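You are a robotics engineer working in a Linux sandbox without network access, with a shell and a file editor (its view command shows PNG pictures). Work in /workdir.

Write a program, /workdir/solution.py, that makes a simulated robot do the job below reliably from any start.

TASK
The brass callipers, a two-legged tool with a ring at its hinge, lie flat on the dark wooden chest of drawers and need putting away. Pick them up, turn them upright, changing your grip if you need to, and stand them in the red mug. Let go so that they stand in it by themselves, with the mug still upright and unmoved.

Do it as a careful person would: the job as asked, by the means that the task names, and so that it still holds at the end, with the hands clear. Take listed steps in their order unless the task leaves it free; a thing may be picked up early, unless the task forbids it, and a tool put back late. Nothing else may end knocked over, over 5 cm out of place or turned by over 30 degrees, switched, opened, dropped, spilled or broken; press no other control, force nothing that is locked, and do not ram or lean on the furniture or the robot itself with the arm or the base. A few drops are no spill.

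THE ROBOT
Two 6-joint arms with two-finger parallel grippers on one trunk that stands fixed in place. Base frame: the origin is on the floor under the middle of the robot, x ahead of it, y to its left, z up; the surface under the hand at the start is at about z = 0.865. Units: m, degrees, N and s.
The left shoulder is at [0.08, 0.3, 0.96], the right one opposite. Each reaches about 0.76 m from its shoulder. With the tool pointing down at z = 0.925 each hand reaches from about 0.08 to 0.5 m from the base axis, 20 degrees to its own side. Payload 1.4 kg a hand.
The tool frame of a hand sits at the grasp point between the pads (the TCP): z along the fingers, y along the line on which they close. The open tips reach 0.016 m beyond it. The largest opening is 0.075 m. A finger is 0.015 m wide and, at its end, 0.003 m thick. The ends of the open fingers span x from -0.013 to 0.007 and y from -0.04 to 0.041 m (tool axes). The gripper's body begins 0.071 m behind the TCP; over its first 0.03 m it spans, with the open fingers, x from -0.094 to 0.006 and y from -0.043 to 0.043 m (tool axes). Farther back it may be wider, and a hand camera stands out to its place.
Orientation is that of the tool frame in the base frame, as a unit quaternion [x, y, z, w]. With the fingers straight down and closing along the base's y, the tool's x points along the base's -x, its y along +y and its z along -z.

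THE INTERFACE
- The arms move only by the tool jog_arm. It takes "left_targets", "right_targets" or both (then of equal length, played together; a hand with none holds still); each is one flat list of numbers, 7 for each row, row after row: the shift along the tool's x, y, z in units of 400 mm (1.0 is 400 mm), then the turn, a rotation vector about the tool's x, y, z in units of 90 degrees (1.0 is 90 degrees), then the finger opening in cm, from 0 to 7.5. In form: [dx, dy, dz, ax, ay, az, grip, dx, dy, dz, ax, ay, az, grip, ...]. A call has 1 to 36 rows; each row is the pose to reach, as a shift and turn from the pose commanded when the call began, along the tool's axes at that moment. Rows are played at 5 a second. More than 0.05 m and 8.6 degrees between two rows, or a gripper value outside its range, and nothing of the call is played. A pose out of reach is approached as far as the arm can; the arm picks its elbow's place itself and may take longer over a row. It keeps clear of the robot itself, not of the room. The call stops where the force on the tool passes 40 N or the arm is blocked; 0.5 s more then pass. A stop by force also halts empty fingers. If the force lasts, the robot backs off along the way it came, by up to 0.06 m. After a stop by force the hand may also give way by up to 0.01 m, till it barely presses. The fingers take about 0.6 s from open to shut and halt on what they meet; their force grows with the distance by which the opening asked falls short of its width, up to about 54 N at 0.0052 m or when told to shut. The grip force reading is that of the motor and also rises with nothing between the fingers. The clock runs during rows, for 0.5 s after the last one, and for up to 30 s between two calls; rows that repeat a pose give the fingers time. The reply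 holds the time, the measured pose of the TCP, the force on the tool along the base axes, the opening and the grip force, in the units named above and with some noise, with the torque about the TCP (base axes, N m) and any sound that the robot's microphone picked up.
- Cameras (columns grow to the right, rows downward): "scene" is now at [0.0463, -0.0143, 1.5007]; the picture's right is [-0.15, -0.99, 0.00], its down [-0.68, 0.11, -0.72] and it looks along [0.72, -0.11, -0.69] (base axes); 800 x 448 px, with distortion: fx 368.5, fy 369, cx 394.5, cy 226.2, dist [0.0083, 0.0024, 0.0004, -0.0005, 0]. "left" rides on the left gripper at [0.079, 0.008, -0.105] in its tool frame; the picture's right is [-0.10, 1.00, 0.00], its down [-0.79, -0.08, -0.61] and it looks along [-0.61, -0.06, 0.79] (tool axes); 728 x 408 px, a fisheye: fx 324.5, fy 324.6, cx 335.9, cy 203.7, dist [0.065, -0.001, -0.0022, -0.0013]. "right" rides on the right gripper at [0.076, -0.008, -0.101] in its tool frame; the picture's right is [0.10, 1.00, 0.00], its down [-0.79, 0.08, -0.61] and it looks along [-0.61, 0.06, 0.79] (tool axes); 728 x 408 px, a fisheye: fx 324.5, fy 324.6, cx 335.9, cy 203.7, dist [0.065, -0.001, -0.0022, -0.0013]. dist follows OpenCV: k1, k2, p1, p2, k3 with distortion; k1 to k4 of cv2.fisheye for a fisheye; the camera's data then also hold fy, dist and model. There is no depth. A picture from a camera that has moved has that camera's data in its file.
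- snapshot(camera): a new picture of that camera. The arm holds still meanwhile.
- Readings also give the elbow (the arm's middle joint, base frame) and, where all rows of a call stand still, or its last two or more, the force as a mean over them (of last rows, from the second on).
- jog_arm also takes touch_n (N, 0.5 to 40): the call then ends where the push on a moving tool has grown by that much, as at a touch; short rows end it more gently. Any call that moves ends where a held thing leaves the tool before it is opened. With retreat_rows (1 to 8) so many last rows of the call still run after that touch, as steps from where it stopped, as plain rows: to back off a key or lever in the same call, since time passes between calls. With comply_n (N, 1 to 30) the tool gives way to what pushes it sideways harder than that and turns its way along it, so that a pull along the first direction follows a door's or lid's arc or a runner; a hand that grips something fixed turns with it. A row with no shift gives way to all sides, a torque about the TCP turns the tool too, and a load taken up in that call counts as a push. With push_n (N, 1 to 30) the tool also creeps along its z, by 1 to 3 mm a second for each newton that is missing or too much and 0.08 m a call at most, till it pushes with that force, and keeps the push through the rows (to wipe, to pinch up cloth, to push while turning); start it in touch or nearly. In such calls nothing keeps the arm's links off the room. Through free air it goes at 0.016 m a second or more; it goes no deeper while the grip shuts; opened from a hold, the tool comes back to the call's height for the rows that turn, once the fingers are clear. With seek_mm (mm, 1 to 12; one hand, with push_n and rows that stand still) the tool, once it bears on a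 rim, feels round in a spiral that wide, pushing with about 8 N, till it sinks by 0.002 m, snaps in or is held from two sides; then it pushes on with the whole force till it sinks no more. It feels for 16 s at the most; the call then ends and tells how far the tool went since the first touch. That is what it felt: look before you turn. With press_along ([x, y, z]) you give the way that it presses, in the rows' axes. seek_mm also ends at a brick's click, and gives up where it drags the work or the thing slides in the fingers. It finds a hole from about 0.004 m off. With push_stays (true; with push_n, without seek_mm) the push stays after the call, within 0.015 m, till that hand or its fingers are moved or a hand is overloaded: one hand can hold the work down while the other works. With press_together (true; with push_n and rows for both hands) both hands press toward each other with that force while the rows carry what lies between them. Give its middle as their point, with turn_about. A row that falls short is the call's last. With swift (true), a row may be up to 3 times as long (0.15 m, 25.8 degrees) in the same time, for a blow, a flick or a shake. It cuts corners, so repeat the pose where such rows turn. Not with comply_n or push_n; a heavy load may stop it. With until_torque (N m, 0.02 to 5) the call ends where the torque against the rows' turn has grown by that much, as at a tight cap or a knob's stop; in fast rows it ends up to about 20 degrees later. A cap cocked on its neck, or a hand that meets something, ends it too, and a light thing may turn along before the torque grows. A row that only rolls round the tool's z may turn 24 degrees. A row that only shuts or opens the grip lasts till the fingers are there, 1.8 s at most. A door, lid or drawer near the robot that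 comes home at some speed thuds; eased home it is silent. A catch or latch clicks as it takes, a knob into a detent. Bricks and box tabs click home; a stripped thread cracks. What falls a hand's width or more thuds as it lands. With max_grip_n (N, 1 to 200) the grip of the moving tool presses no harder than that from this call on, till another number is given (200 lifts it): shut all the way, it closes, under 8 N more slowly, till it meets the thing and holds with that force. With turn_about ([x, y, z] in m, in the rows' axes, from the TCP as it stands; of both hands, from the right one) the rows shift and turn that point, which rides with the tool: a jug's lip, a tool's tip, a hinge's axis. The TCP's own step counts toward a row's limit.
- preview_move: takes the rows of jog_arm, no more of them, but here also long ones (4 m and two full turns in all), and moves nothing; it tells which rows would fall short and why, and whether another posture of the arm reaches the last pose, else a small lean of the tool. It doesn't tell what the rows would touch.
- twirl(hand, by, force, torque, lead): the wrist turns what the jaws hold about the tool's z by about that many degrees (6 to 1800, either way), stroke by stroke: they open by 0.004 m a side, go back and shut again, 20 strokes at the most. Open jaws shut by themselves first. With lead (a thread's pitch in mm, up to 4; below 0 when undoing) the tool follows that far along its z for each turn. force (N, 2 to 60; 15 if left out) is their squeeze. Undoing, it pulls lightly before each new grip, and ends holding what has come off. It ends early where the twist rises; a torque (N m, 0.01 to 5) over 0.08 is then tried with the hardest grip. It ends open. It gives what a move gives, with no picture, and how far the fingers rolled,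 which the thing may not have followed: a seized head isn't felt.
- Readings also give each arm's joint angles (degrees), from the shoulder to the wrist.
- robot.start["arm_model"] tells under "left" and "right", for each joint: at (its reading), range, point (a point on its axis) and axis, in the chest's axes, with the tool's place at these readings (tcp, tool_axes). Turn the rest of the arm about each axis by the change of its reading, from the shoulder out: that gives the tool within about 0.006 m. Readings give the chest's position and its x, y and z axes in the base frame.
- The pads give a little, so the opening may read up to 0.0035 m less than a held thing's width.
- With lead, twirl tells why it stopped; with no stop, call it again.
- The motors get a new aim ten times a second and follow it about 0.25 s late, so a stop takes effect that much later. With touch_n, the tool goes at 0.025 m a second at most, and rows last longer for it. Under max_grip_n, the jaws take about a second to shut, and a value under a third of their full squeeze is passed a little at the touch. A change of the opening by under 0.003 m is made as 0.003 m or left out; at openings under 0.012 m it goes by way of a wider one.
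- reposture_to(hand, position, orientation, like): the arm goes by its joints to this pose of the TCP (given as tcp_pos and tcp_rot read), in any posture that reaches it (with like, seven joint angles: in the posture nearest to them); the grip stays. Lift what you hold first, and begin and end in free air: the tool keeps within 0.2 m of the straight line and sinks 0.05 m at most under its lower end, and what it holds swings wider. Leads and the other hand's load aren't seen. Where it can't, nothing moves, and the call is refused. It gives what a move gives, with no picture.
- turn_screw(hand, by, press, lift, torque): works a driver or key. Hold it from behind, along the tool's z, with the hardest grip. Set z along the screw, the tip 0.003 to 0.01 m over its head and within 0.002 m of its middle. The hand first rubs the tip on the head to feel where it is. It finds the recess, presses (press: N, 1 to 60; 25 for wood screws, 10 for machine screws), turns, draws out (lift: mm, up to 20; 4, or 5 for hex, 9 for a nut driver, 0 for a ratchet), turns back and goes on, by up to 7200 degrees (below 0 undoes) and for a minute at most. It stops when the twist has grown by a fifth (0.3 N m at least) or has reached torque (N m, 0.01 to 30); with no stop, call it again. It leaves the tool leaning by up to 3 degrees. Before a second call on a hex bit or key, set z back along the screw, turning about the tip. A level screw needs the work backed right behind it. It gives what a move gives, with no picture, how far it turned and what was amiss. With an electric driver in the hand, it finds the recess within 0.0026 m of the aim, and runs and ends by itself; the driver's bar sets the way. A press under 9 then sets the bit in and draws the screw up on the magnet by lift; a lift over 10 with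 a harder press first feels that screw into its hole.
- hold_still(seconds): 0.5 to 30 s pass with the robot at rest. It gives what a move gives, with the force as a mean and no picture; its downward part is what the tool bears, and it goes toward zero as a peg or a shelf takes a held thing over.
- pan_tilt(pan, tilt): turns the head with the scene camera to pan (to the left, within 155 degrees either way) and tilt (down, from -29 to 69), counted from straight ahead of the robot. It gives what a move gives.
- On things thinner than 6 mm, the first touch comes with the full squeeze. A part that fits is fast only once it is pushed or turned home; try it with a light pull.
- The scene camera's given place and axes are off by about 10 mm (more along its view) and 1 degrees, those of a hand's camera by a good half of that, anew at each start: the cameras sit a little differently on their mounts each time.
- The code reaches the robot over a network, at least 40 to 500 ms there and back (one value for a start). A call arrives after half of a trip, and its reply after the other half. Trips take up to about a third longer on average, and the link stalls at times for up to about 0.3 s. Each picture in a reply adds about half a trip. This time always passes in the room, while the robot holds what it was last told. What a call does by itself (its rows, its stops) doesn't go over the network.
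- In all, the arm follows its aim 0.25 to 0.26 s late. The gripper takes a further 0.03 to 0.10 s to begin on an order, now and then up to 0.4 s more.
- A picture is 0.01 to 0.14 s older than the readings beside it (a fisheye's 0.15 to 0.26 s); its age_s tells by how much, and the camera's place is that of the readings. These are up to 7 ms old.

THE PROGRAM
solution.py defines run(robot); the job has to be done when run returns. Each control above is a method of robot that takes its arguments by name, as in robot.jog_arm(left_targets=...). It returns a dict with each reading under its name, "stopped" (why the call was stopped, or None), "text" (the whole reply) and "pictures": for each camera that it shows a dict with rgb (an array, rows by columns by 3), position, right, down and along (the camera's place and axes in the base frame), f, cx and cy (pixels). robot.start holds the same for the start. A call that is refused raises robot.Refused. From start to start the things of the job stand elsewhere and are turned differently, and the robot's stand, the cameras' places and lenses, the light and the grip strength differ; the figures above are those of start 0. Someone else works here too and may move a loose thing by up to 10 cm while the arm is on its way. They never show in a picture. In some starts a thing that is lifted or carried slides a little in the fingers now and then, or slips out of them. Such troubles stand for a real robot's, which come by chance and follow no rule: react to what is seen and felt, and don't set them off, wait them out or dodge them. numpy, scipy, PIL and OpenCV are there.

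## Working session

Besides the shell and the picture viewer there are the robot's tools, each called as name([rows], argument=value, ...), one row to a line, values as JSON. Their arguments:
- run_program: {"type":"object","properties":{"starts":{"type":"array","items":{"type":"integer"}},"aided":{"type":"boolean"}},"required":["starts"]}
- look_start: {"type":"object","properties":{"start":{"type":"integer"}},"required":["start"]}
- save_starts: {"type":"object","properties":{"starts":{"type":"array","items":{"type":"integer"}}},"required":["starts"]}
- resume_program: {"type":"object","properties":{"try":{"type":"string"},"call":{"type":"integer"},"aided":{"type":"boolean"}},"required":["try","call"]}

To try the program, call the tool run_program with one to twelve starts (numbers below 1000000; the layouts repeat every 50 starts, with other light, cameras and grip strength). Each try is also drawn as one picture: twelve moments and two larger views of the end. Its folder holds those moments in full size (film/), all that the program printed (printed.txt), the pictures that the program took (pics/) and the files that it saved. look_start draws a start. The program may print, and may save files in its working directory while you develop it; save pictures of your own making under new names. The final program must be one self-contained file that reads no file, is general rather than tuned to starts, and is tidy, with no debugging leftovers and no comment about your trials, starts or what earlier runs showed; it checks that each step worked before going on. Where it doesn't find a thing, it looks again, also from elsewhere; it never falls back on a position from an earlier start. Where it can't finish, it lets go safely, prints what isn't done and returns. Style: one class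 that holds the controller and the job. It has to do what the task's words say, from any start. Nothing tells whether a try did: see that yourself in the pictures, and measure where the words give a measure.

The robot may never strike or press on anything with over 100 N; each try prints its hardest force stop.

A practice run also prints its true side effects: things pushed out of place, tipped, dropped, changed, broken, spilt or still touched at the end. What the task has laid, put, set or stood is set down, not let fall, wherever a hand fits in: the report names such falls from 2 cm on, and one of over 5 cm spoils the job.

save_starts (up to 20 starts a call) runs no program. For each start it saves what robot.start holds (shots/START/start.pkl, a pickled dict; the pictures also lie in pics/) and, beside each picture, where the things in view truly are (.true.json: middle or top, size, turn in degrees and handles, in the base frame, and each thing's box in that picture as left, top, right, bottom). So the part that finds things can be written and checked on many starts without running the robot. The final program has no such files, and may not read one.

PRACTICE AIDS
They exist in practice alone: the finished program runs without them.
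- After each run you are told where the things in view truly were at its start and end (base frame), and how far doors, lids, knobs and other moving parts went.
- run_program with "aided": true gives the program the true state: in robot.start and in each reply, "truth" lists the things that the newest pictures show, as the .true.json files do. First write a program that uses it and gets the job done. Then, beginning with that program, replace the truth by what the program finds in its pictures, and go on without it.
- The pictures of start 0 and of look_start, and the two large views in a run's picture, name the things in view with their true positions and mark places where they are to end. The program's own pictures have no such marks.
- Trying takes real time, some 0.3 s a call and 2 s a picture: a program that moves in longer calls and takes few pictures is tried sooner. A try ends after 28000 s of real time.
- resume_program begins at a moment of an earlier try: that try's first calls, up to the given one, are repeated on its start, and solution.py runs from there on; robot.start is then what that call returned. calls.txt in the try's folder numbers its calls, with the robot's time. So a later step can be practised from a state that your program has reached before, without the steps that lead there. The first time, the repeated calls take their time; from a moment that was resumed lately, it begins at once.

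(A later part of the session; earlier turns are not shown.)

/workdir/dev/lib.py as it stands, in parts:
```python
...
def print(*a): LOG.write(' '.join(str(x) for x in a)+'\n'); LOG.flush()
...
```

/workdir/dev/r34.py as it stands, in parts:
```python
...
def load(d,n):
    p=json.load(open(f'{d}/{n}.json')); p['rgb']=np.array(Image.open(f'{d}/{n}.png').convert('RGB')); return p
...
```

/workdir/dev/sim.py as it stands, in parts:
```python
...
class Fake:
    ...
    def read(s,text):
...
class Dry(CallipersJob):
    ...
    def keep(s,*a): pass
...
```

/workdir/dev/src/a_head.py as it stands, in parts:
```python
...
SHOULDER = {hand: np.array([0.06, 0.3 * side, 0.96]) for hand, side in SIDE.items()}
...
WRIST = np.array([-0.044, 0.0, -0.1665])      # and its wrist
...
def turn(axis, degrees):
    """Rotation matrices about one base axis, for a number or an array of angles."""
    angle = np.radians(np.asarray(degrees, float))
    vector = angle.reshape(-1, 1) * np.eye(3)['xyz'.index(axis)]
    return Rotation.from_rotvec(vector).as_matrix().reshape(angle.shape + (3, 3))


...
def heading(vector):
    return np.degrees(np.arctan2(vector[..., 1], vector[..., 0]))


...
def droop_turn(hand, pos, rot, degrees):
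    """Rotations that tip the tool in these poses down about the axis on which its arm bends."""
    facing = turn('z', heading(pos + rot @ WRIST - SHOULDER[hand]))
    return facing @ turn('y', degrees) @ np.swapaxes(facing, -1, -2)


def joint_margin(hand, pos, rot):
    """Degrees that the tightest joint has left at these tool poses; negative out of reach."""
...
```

```bash
cd /workdir && grep -v "^edge\|^standing\|^mug\|snap scene" runs/036_start34/log.txt | sed -n 1,150p | cut -c1-200
```

```text
#1 t2 l at 395 300 928.9 lag -2 -0 -6 r1.0 g75.0 
#2 t3 l at 253 360 991.2 lag 3 1 1 r0.7 g75.0 
#3 t5 r at 397 -305 928.4 lag -2 -1 -7 r0.9 g75.0 
#4 t6 r at 249 -359 992.8 lag -1 0 3 r0.5 g75.0 
#5 pan_tilt {'pan': 0, 'tilt': 55}
lying 0.450 [0.5943, -0.0657, 0.8699] -0.032 0.918
#7 t14 l at 247 132 1099.2 lag -2 2 -1 r0.4 g75.0 
#9 snap left None None
droop left 0 1.230 2.926
droop left 1.795 -0.536 1.219
gauged left 1.844 margin 17.518 [0.2495, 0.131, 1.0999]
#10 t16 l at 250 359 992.7 lag 1 -1 3 r0.4 g75.0 
lying 0.450 [0.5942, -0.0659, 0.8699] -0.076 0.918
#12 t22 r at 247 -129 1098.0 lag -2 2 -2 r0.4 g75.0 
#14 snap right None None
droop right 0 10.620 16.674
droop right 12.638 -1.661 4.936
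gauged right 13.176 margin 17.499 [0.2494, -0.1312, 1.0999]
#15 t25 r at 249 -360 991.6 lag -0 -1 2 r1.2 g75.0 
lying 0.450 [0.5947, -0.0658, 0.87] 0.021 0.917
plan 0.893 (right, [-75.0, -17.5, 0.0]mm, 0, 6) [[0.5947, -0.0658], [0.5947, -0.0658], [0.5647, -0.1258]] [0.0, -10.0] edge 0.344
#17 t38 r at 502 -68 932.1 lag 4 -3 1 r0.7 g33.8 
#19 snap right None None
mount [-1.9, 3.9, -1.5]mm
SETBACK the callipers are not where they were seen
#20 t42 r at 245 -361 990.9 lag -5 -2 1 r1.2 g33.8 
lying 0.460 [0.5941, -0.0658, 0.8699] -0.016 0.915
plan 1.663 (right, [-90.0, -20.0, 0.0]mm, 0, 6) [[0.5941, -0.0658], [0.5941, -0.0658], [0.5641, -0.1258]] [-0.0, -10.0] edge 0.344
#22 t56 r at 500 -66 933.5 lag 3 -1 3 r1.0 g33.8 
#24 snap right None None
SETBACK the callipers are not where they were seen
#25 t60 r at 246 -361 991.5 lag -4 -1 2 r1.4 g33.8 
lying 0.450 [0.5943, -0.0658, 0.8699] -0.088 0.918
plan 2.441 (right, [0.0, 0.0, 0.0]mm, 0, 18) [[0.5943, -0.0658], [0.5943, -0.0658], [0.5643, -0.1258]] [-87.7, -87.7]mm edge 0.344
#27 t74 r at 501 -67 931.7 lag 3 -2 1 r1.0 g46.0 
#29 snap right None None
SETBACK the callipers are not where they were seen
#30 t78 r at 247 -362 993.7 lag -2 -2 4 r1.0 g46.0 
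lying 0.460 [0.5946, -0.0659, 0.8699] -0.074 0.922
plan 3.131 (left, [-90.0, -20.0, 0.0]mm, 0, 42) [[0.5946, -0.0659], [0.5946, -0.0659], [0.5646, -0.1259]] [-0.1, -10.1] edge 0.344
#32 t93 l at 337 -64 1044.9 lag -1 2 1 r0.5 g34.5 
#34 snap left None None
mount [10.4, 9.7, -4.7]mm
inspect 0.540 [0.6135, -0.0782, 0.8744] [-1.0, -0.4, 2.5] 0.963
agree [17.6, -11.0, 0.0]mm 2.519
#35 t97 l at 249 361 989.0 lag -0 1 -1 r0.6 g34.5 
lying 0.460 [0.5943, -0.0659, 0.8699] -0.076 0.916
#37 t101 l at 337 -64 1045.3 lag -1 1 1 r0.5 g34.5 
#39 snap left None None
inspect 0.570 [0.6115, -0.0779, 0.8744] [-1.5, -0.5, 2.5] 0.968
agree [15.3, -9.0, 0.0]mm 2.548
SETBACK no way to bring the callipers within reach
#40 t106 l at 250 360 989.7 lag 1 1 -0 r0.7 g34.5 
lying 0.440 [0.6091, -0.0748, 0.87] -0.016 0.921
plan 3.901 (right, [-75.0, -17.5, 0.0]mm, 0, 6) [[0.6091, -0.0748], [0.6091, -0.0748], [0.5641, -0.1198]] [-15.7, -15.7]mm edge 0.359
#42 t117 r at 508 -75 941.5 lag 3 -0 1 r0.9 g33.8 
#44 snap right None None
inspect 0.480 [0.6414, -0.0426, 0.8815] [1.3505, 0.646, -0.1875] 0.744
agree [33.0, 30.9, 0.0]mm -0.180
#45 t120 r at 250 -362 992.5 lag 1 -3 3 r0.6 g33.8 
lying 0.430 [0.6091, -0.075, 0.87] -0.184 0.918
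#47 t125 r at 503 -77 937.4 lag -2 -3 -3 r0.3 g33.8 
#49 snap right None None
inspect 0.500 [0.6373, -0.0438, 0.885] [0.2347, -0.3556, -0.6833] 0.807
agree [27.9, 31.1, 0.0]mm -0.684
plan 4.931 (right, [-90.0, -20.0, 0.0]mm, 0, 10) [[0.637, -0.0436], [0.637, -0.0436], [0.562, -0.1186]] [-15.7, -15.7]mm edge 0.387
#50 t130 r at 546 -63 924.5 lag 2 -0 8 r1.4 g33.8 
#51 t131 r at 544 -63 920.0 lag 3 -0 10 r1.9 g33.8 
#52 t132 r at 540 -65 909.0 lag -1 -2 2 r0.6 g33.8 
#53 t133 r at 542 -63 905.0 lag -1 -1 -9 r1.2 g33.8 
#54 snap right None None
follow 0.790 [0.6306, -0.0417, 0.8867] [-6.4, 2.3, 2.0]mm [0.3289, 0.5923, -0.188] 0.853
#55 t134 r at 539 -62 909.7 lag 1 -3 -4 r0.6 g33.8 
contact expected 0.898
#56 t135 r at 537 -63 902.2 lag -1 -4 1 r0.9 g33.8 
#57 t136 r at 536 -63 901.6 lag -2 -4 4 r0.6 g33.8 
#58 t137 r at 536 -63 901.3 lag -2 -4 8 r0.6 g33.8 
#59 t138 r at 536 -63 901.1 lag -2 -4 11 r0.5 g33.8 
#60 t139 r at 535 -64 901.1 lag -3 -5 5 r0.5 g33.8 
#61 t141 r at 539 -62 901.4 lag 0 -2 5 r0.5 g7.8 
#62 t145 r at 473 -133 899.8 lag 4 6 4 r1.3 g7.8 
#63 t146 r at 470 -138 899.6 lag 5 7 3 r1.0 g7.8 
#64 t146 r at 465 -139 898.1 lag -3 1 -0 r0.4 g7.8 
#65 t148 r at 464 -135 899.5 lag -4 4 1 r1.3 g27.6 
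#66 t149 r at 465 -137 920.9 lag -3 2 -8 r1.0 g27.8 
#67 t151 r at 251 -361 992.2 lag 2 -1 2 r0.6 g27.8 
lying 0.480 [0.5692, -0.1091, 0.87] 1.335 0.976
#69 t158 r at 465 -112 943.0 lag 1 -1 3 r0.8 g45.8 
#71 snap right None None
inspect 0.450 [0.5343, -0.0606, 0.8766] [2.2, 1.6, 1.6] 0.918
agree [-33.0, 45.0, 0.0]mm 1.660
#72 t161 r at 250 -363 992.9 lag 1 -3 3 r0.4 g45.8 
lying 0.560 [0.5514, -0.0545, 0.87] 5.635 0.950
SETBACK the callipers have been moved
lying 0.570 [0.5512, -0.0544, 0.87] 5.660 0.943
#75 t169 r at 416 -69 1013.9 lag 0 -1 3 r0.8 g45.8 
#77 snap right None None
inspect 0.670 [0.5254, -0.0624, 0.8822] [0.4, 4.3, -2.5] 0.933
agree [-16.3, -7.6, 0.0]mm -2.466
#78 t172 r at 250 -362 991.1 lag 0 -2 1 r0.4 g45.8 
lying 0.570 [0.5513, -0.0543, 0.87] 5.711 0.936
#80 t176 r at 416 -69 1013.4 lag -0 -1 3 r0.7 g45.8 
#82 snap right None None
inspect 0.680 [0.5258, -0.062, 0.8834] [0.6, 3.1, -2.4] 0.978
agree [-18.6, -7.5, 0.0]mm -2.428
#83 t179 r at 530 -64 955.4 lag -1 -0 38 r3.9 g45.5 
#84 t180 r at 555 -46 970.4 lag 24 17 85 r14.4 g45.5 
SETBACK the right arm did not get to its aim
#85 t183 r at 249 -360 994.4 lag -0 -1 4 r0.4 g45.8 
lying 0.520 [0.5147, -0.0938, 0.87] 6.567 0.968
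#87 t188 r at 411 -106 942.9 lag -0 -0 3 r0.7 g45.8 
#89 snap right None None
inspect 0.690 [0.5105, -0.092, 0.8787] [2.3, 2.1, -1.8] 0.957
agree [-2.1, 0.3, 0.0]mm -1.742
#90 t190 r at 510 -93 912.1 lag -1 3 3 r1.1 g45.8 
#91 t191 r at 511 -95 912.4 lag -0 3 5 r1.3 g45.8 
#92 t192 r at 511 -96 911.0 lag -0 2 6 r1.1 g45.8 
#93 snap right None None
follow 0.830 [0.5129, -0.0922, 0.8824] [0.2, 2.4, 0.7]mm [0.2511, 0.6146, -0.7537] 0.514
#94 t193 r at 510 -95 908.1 lag -1 -0 3 r0.5 g45.8 
contact expected 0.894
#95 t194 r at 511 -94 904.0 lag 0 1 6 r0.7 g45.8 
#96 t194 r at 512 -95 900.8 lag 1 1 7 r0.7 g45.8 
#97 t196 r at 512 -94 899.1 lag 1 1 9 r0.8 g45.8 
#98 t197 r at 513 -95 898.7 lag 2 1 13 r0.9 g45.8 
#99 t198 r at 512 -95 899.2 lag 1 1 5 r0.9 g45.8 
#100 snap right None None
follow 0.860 [0.509, -0.0919, 0.8874] [-4.0, 0.2, -1.0]mm [-0.0249, -0.312, 0.1109] 0.467
miss [5.6, 3.1, 0.3]mm
#101 t199 r at 511 -95 919.2 lag 0 0 5 r0.9 g45.8 
#102 t200 r at 506 -95 908.4 lag -0 -2 -7 r1.2 g45.8 
#103 t200 r at 508 -93 915.0 lag 1 -1 -6 r0.8 g45.8 
#104 snap right None None
follow 0.840 [0.5091, -0.0905, 0.8875] [0.2, 1.4, 0.1]mm [0.1675, 0.1598, 0.1617] 0.511
#105 t202 r at 507 -93 914.8 lag 0 -2 -6 r0.8 g45.8 
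contact expected 0.898
#106 t203 r at 507 -92 901.3 lag 0 -2 -1 r0.7 g45.8 
#107 t204 r at 506 -93 900.6 lag -0 -3 2 r0.5 g45.8 
#108 t205 r at 506 -93 900.5 lag -0 -2 6 r0.5 g45.8 
#109 t206 r at 507 -93 900.1 lag 0 -2 10 r0.5 g45.8 
#110 t206 r at 506 -93 900.3 lag -0 -3 5 r0.5 g45.8 
#111 snap right None None
follow 0.850 [0.507, -0.0902, 0.8885] [-2.1, 0.4, -1.0]mm [0.0116, -0.4553, 0.1621] 0.462
miss [2.2, 2.5, 0.8]mm
#112 t208 r at 507 -93 899.6 lag 1 -3 4 r0.8 g20.9 
#113 t210 r at 509 -94 950.8 lag 2 -4 6 r1.3 g0.0 ['stopped in row 5 (right hand): the held thing left the tool; the commanded pose is now the measured one']
SETBACK stopped in row 5 (right hand): the held thing left the tool; the commanded pose is now the measured one
#114 t211 r at 509 -94 950.8 lag -0 0 0 r0.0 g0.0 
#115 t212 r at 508 -94 949.7 lag -1 0 -1 r0.3 g46.2 
#116 t214 r at 508 -94 983.5 lag -1 -1 3 r0.6 g46.2 
```

```bash
cd /workdir && cat > dev/bend.py <<'E'
import glob,pickle
exec(open('/workdir/dev/src/a_head.py').read())
np.set_printoptions(suppress=True,linewidth=190,precision=1)
def angles(hand,pos,rot):
    wrist = pos + rot @ WRIST - SHOULDER[hand]; z=(turn('z', -heading(wrist)) @ rot)[:,2]; pitch = np.arctan2(z[0], z[2]) % (2 * np.pi)
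    out = np.hypot(*wrist[:2]) - 0.02 - 0.074 * np.sin(pitch); rise = wrist[2] - 0.074 * np.cos(pitch); u,l = 0.264, 0.2523
    c=(out**2+rise**2-u*u-l*l)/(2*u*l); b=np.arccos(np.clip(c,-1,1)); sh=np.arctan2(out,rise)-np.arctan2(l*np.sin(b),u+l*c)
    return np.degrees([sh,b,pitch-sh-b])+[0,13.76,-13.76]
if __name__=='__main__':
  L=[]
  for d in sorted(glob.glob('runs/0[23]*')):
    if int(d[5:8])<24 or d[5:8]=='036': continue
    try: K=pickle.load(open(d+'/keep.pkl','rb'))
    except Exception: continue
    st=[s['state'] for t,s in K if t=='snap']; s=min(st,key=lambda s:s['right_joint angles'][3]); L.append((s['right_joint angles'][3],d[9:],s['right_joint angles'][1:5],s['right_tcp_pos'],s['right_wrist_force']))
  for l in sorted(L)[:14]: print(l[1:])
  print(np.percentile([l[0] for l in L],[0,25,50,75]))
  for r in ('036_start84','036_start184','036_start34'):
    K=pickle.load(open(f'runs/{r}/keep.pkl','rb')); print(r)
    for t,s in K:
        if t=='snap' and s['camera']=='right' and s['n']<125:
            st=s['state']; p=np.array(st['right_tcp_pos']); R=Rotation.from_quat(st['right_tcp_rot']).as_matrix(); T=droop_turn('right',p,R,11)@R
            print(s['n'],(p*1000).round(),np.array(st['right_joint angles'])[[1,3,4]],'model',angles('right',p,R),'true',angles('right',p,T),'margin %.0f %.0f'%(joint_margin('right',p,R),joint_margin('right',p,T)),st['right_wrist_force'])
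E
python dev/bend.py; grep -v "^edge\|^standing\|^mug\|snap scene" runs/036_start34/log.txt | sed -n 151,190p | cut -c1-260
```

```text
('start360', [68.5, 0.0, 16.8, 89.7], [0.4858, -0.0724, 0.8934], [2.9, 2.6, -1.1])
('start261', [64.1, 0.0, 23.6, 84.8], [0.4249, 0.0621, 0.8997], [7.7, 7.1, 0.7])
('start475', [62.3, 0.0, 26.9, 86.2], [0.4858, -0.0794, 0.9029], [1.6, 0.9, -0.2])
('start514', [61.9, 0.0, 27.3, 86.1], [0.4492, -0.0183, 0.9042], [-5.9, -3.0, 0.2])
('start269', [62.6, 0.0, 27.6, 79.1], [0.5314, -0.1262, 0.8957], [1.3, 0.2, -0.5])
('start259', [62.9, 0.0, 28.8, 68.3], [0.5649, -0.0986, 0.8927], [-2.1, -1.6, -1.2])
('start474', [60.8, 0.0, 28.9, 76.7], [0.543, -0.1356, 0.9059], [2.3, 1.2, 0.5])
('start264', [60.9, 0.0, 29.3, 86.1], [0.4387, -0.0114, 0.9051], [0.8, 0.3, 1.4])
('start355', [57.1, 0.0, 30.0, 75.7], [0.5058, -0.0427, 0.9326], [-8.9, -5.3, -3.4])
('start372', [54.9, 0.0, 30.1, 78.0], [0.517, -0.0795, 0.9508], [-6.8, -2.8, -3.3])
('start273', [61.7, 0.0, 30.6, 76.1], [0.5215, -0.094, 0.8903], [-1.3, 0.8, -0.9])
('start267', [60.7, 0.0, 31.1, 79.0], [0.4844, -0.0446, 0.897], [5.7, 3.5, 0.0])
('start479', [60.0, 0.0, 32.0, 79.7], [0.5189, -0.1308, 0.8987], [-0.3, 1.4, 0.6])
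('start304', [60.1, 0.0, 32.2, 83.1], [0.5024, -0.1134, 0.8979], [-0.8, -1.1, 0.2])
[16.8 31.8 33.8 39. ]
036_start84
14 [ 261. -138. 1099.] [-17.9  94.9  70. ] model [-17.9  94.9  70.1] true [-7.6 83.7 81.9] margin 18 6 [-1.5, -1.4, -4.0]
19 [521. -83. 944.] [44.9 50.9 62.1] model [44.8 50.9 62.1] true [64.7 13.8 90.4] margin 26 -10 [-10.5, -6.6, -4.3]
24 [520. -83. 940.] [44.5 52.2 61.3] model [44.5 52.3 61.3] true [65.  13.8 90.3] margin 27 -10 [-11.6, -6.1, -4.2]
29 [544. -67. 907.] [54.9 41.  62.1] model [54.9 41.  62.1] true [69.5 13.8 85.7] margin 17 -10 [12.0, 5.7, 1.6]
46 [ 454. -110.  943.] [25.2 82.6 49.5] model [25.1 82.7 49.5] true [36.9 63.2 68.1] margin 39 20 [-7.8, -3.5, -1.9]
036_start184
14 [ 261. -131. 1099.] [-16.8  94.2  69.8] model [-16.8  94.2  69.9] true [-6.4 82.7 81.9] margin 18 6 [0.5, -0.5, 0.6]
19 [506. -76. 938.] [43.4 54.4 61.8] model [43.5 54.2 62. ] true [65.1 13.8 91.8] margin 26 -10 [-1.9, -1.3, -2.5]
24 [511. -74. 937.] [44.8 52.4 62.1] model [44.6 52.7 61.9] true [65.4 13.8 91.1] margin 26 -10 [-5.6, -3.5, -2.1]
29 [550. -65. 905.] [57.6 36.5 63.6] model [57.5 36.6 63.6] true [69.9 13.8 85.1] margin 13 -10 [-24.6, -10.0, -6.1]
38 [543. -37. 967.] [53.1 32.3 66.6] model [52.9 32.5 66.5] true [63.3 13.8 85.8] margin 9 -10 [-24.9, -12.9, -1.4]
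55 [553. -69. 952.] [52.7 35.9 65.5] model [52.8 35.8 65.6] true [64.8 13.8 86.6] margin 12 -10 [-24.0, -11.1, 0.1]
61 [547. -65. 955.] [52.  36.2 66.4] model [51.9 36.4 66.3] true [64.3 13.8 87.5] margin 13 -10 [-19.2, -9.4, -4.2]
67 [563. -55. 971.] [52.6 33.  64.2] model [52.7 32.8 64.3] true [63.  13.8 84.1] margin 9 -10 [-17.9, -8.8, -10.9]
73 [531. -54. 950.] [48.9 42.8 65.2] model [48.8 42.9 65.2] true [64.5 13.8 89.7] margin 19 -10 [-10.2, -6.1, -2.6]
79 [528. -54. 945.] [49.7 42.1 66.3] model [49.7 42.1 66.3] true [65.  13.8 90.3] margin 18 -10 [-8.6, -5.4, -3.7]
036_start34
14 [ 247. -129. 1098.] [-19.   95.9  70. ] model [-19.1  96.   70. ] true [-8.8 85.  81.6] margin 18 6 [-3.4, -0.2, -5.5]
19 [502. -69. 932.] [47.5 48.2 66.9] model [47.5 48.2 66.9] true [66.3 13.8 93.6] margin 21 -10 [-10.5, -6.8, -3.9]
24 [501. -67. 934.] [46.9 48.9 66.5] model [46.8 49.1 66.3] true [66.  13.8 93.5] margin 22 -10 [-11.8, -6.2, -3.6]
29 [501. -68. 932.] [46.8 49.5 66. ] model [46.7 49.7 65.8] true [66.2 13.8 93.3] margin 22 -10 [-7.0, -3.0, -2.7]
44 [508. -75. 942.] [40.6 58.8 57.5] model [40.6 58.9 57.4] true [64.3 13.8 89.9] margin 31 -10 [-9.7, -6.4, -4.2]
49 [504. -78. 937.] [40.4 60.  57.6] model [40.4 60.  57.7] true [64.7 13.8 90.6] margin 30 -10 [-11.2, -4.8, -3.9]
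54 [543. -63. 905.] [55.4 40.7 62.1] model [55.3 40.7 62.1] true [69.7 13.8 85.6] margin 17 -10 [11.1, 5.7, 1.7]
71 [ 466. -113.  943.] [26.3 81.1 49.3] model [26.4 80.9 49.4] true [38.4 60.6 68.7] margin 39 19 [-8.3, -3.1, -3.1]
77 [ 417.  -69. 1014.] [16.7 79.8 55.4] model [16.5 79.8 55.4] true [28.8 60.  73.9] margin 33 14 [-5.4, -5.1, -4.2]
82 [ 416.  -69. 1013.] [16.8 79.7 55.7] model [16.6 79.8 55.6] true [28.9 59.9 74.1] margin 32 14 [-5.0, -5.4, -3.5]
89 [ 411. -106.  943.] [16.2 95.1 45.5] model [16.2 95.1 45.6] true [26.6 79.2 62. ] margin 42 26 [-6.5, -4.0, -2.5]
93 [511. -96. 911.] [41.  64.8 52.7] model [41.  64.9 52.6] true [59.2 30.9 79.4] margin 35 7 [-2.4, -0.8, -0.2]
100 [512. -95. 899.] [42.  65.9 50.9] model [41.8 66.1 50.7] true [59.1 33.7 76.8] margin 37 10 [-1.9, 0.2, 2.0]
104 [508. -94. 915.] [40.  65.7 52.4] model [40.  65.7 52.3] true [57.5 33.2 78.3] margin 36 9 [6.9, 2.1, 0.3]
111 [507. -93. 900.] [39.4 70.3 47.8] model [39.3 70.4 47.8] true [54.1 42.9 71.4] margin 40 17 [-0.2, -1.5, 2.9]
121 [ 401. -102.  952.] [ 10.  102.1  39.9] model [ 10.  102.1  39.9] true [19.7 87.3 56. ] margin 48 32 [-0.8, -0.8, 0.2]
#117 t217 r at 247 -360 992.5 lag -2 -1 3 r1.0 g46.2 
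lying 0.520 [0.5138, -0.0953, 0.87] 2.979 0.976
#119 t221 r at 400 -101 951.8 lag 0 -1 1 r0.6 g46.2 
#121 snap right None None
inspect 0.660 [0.516, -0.094, 0.8812] [1.6, 2.7, -2.3] 0.949
agree [5.3, 0.8, 0.0]mm -2.213
#122 t223 r at 519 -93 917.2 lag 1 4 3 r1.4 g46.2 
#123 t224 r at 515 -96 915.1 lag -2 4 3 r0.6 g46.2 
#124 t225 r at 518 -98 912.7 lag -1 2 2 r0.3 g46.2 
#125 t226 r at 518 -97 910.8 lag -0 2 -2 r0.3 g46.2 
#126 snap right None None
follow 0.840 [0.5134, -0.0947, 0.8869] [-5.7, 1.2, 0.5]mm [-0.0497, -0.2226, -0.2664] 0.493
#127 t227 r at 509 -97 903.6 lag -3 -0 -9 r1.4 g46.2 
contact expected 0.898
#128 t228 r at 510 -97 898.8 lag -1 -0 -3 r0.8 g46.2 
#129 t229 r at 510 -97 898.7 lag -1 0 1 r0.6 g46.2 
#130 t230 r at 510 -97 898.6 lag -2 -0 5 r0.3 g46.2 
#131 t231 r at 510 -98 898.3 lag -2 -1 9 r0.3 g46.2 
#132 t232 r at 510 -98 898.8 lag -2 -1 5 r0.3 g46.2 
#133 snap right None None
follow 0.800 [0.5111, -0.0933, 0.8869] [-2.3, 1.3, -1.0]mm [0.0437, -0.5191, 0.2982] 0.477
miss [1.1, 4.5, 1.0]mm
#134 t233 r at 511 -98 898.4 lag -1 -1 5 r0.3 g20.7 
#135 t235 r at 511 -97 945.0 lag -1 -0 1 r0.7 g20.7 
#136 snap right None None
gripped [0.4, 1.9, 0.2]mm [-2.0, -0.8, 2.6] 0.481
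#137 t239 r at 512 -98 1061.5 lag 0 -1 7 r0.6 g0.0 ['stopped in row 12 (right hand): the held thing left the tool; the commanded pose is now the measured one']
SETBACK stopped in row 12 (right hand): the held thing left the tool; the commanded pose is now the measured one
#138 t240 r at 512 -98 1061.6 lag 0 -0 0 r0.0 g0.0 ['stops so far: 1', 'stopped in row 1 (right hand): the arm was blocked; the commanded pose is now the measured one']
SETBACK stopped in row 1 (right hand): the arm was blocked; the commanded pose is now the measured one
#139 t241 r at 513 -98 1061.5 lag 0 -0 -0 r0.0 g0.0 ['stops so far: 2', 'stopped in row 1 (right hand): the arm was blocked; the commanded pose is now the measured one']
SETBACK stopped in row 1 (right hand): the arm was blocked; the commanded pose is now the measured one
#140 t243 r at 513 -98 1061.6 lag 0 -0 0 r0.0 g0.0 ['stops so far: 3', 'stopped in row 1 (right hand): the arm was blocked; the commanded pose is now the measured one']
SETBACK stopped in row 1 (right hand): the arm was blocked; the commanded pose is now the measured one
#141 t244 r at 513 -99 1061.6 lag 0 -0 0 r0.0 g0.0 ['stops so far: 4', 'stopped in row 1 (right hand): the arm was blocked; the commanded pose is now the measured one']
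SETBACK stopped in row 1 (right hand): the arm was blocked; the commanded pose is now the measured one
#142 t245 r at 513 -99 1061.6 lag 0 0 0 r0.0 g0.0 ['stops so far: 5', 'stopped in row 1 (right hand): the arm was blocked; the commanded pose is now the measured one']
SETBACK stopped in row 1 (right hand): the arm was blocked; the commanded pose is now the measured one
#143 t247 r at 513 -99 1061.7 lag -0 -0 0 r0.0 g0.0 ['stops so far: 6', 'stopped in row 1 (right hand): the arm was blocked; the commanded pose is now the measured one']
SETBACK stopped in row 1 (right hand): the arm was blocked; the commanded pose is now the measured one
```

```bash
cd /workdir; ls; ls dev dev/src; wc -l dev/src/*.py solution.py; cmp solution.py dev/final_v12.py && echo same
```

```text
__pycache__
dev
log.txt
pics
runs
shots
solution.py
start0
dev:
acc.py
armerr.py
b_job_v1.py
bend.py
boxerr.py
brief.sh
build.sh
cam.py
cast.py
e.py
e1.py
e2.py
e3.py
e4.py
e5.py
e6.py
ed.py
ends.py
final_v11.py
final_v12.py
fits.py
handm.py
handm2.py
held_cmp.py
held_data.py
held_list.py
held_new.py
held_old.py
held_show.py
hov.py
insp_data.py
insp_fit.py
kin.py
legs.py
legs_all.py
lib.py
lying.py
m0.png
m1.png
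m2.png
m34.png
mont.py
mugs.py
own.py
own2.py
p1.py
r34.py
r34b.py
r34c.py
show.sh
sim.py
sim2.sh
src
src_v10
src_v11
src_v12
src_v3
src_v4
src_v5
src_v6
src_v7
src_v8
src_v9
summ.py
survey.py
t1.py
t2.py
t3.py
t4.py
t5.py
t6.py
v1.py
v10.py
v11.py
v12.py
v13.py
v14.py
v15.py
v16.py
v17.py
v2.py
v3.py
v4.py
v5.py
v6.py
v7.py
v8.py
v9.py
watch_err.py
z.png
z1.png
z2.png

dev/src:
a_head.py
b_job.py
c_dev.py
   488 dev/src/a_head.py
   984 dev/src/b_job.py
    42 dev/src/c_dev.py
  1384 solution.py
  2898 total
same
```

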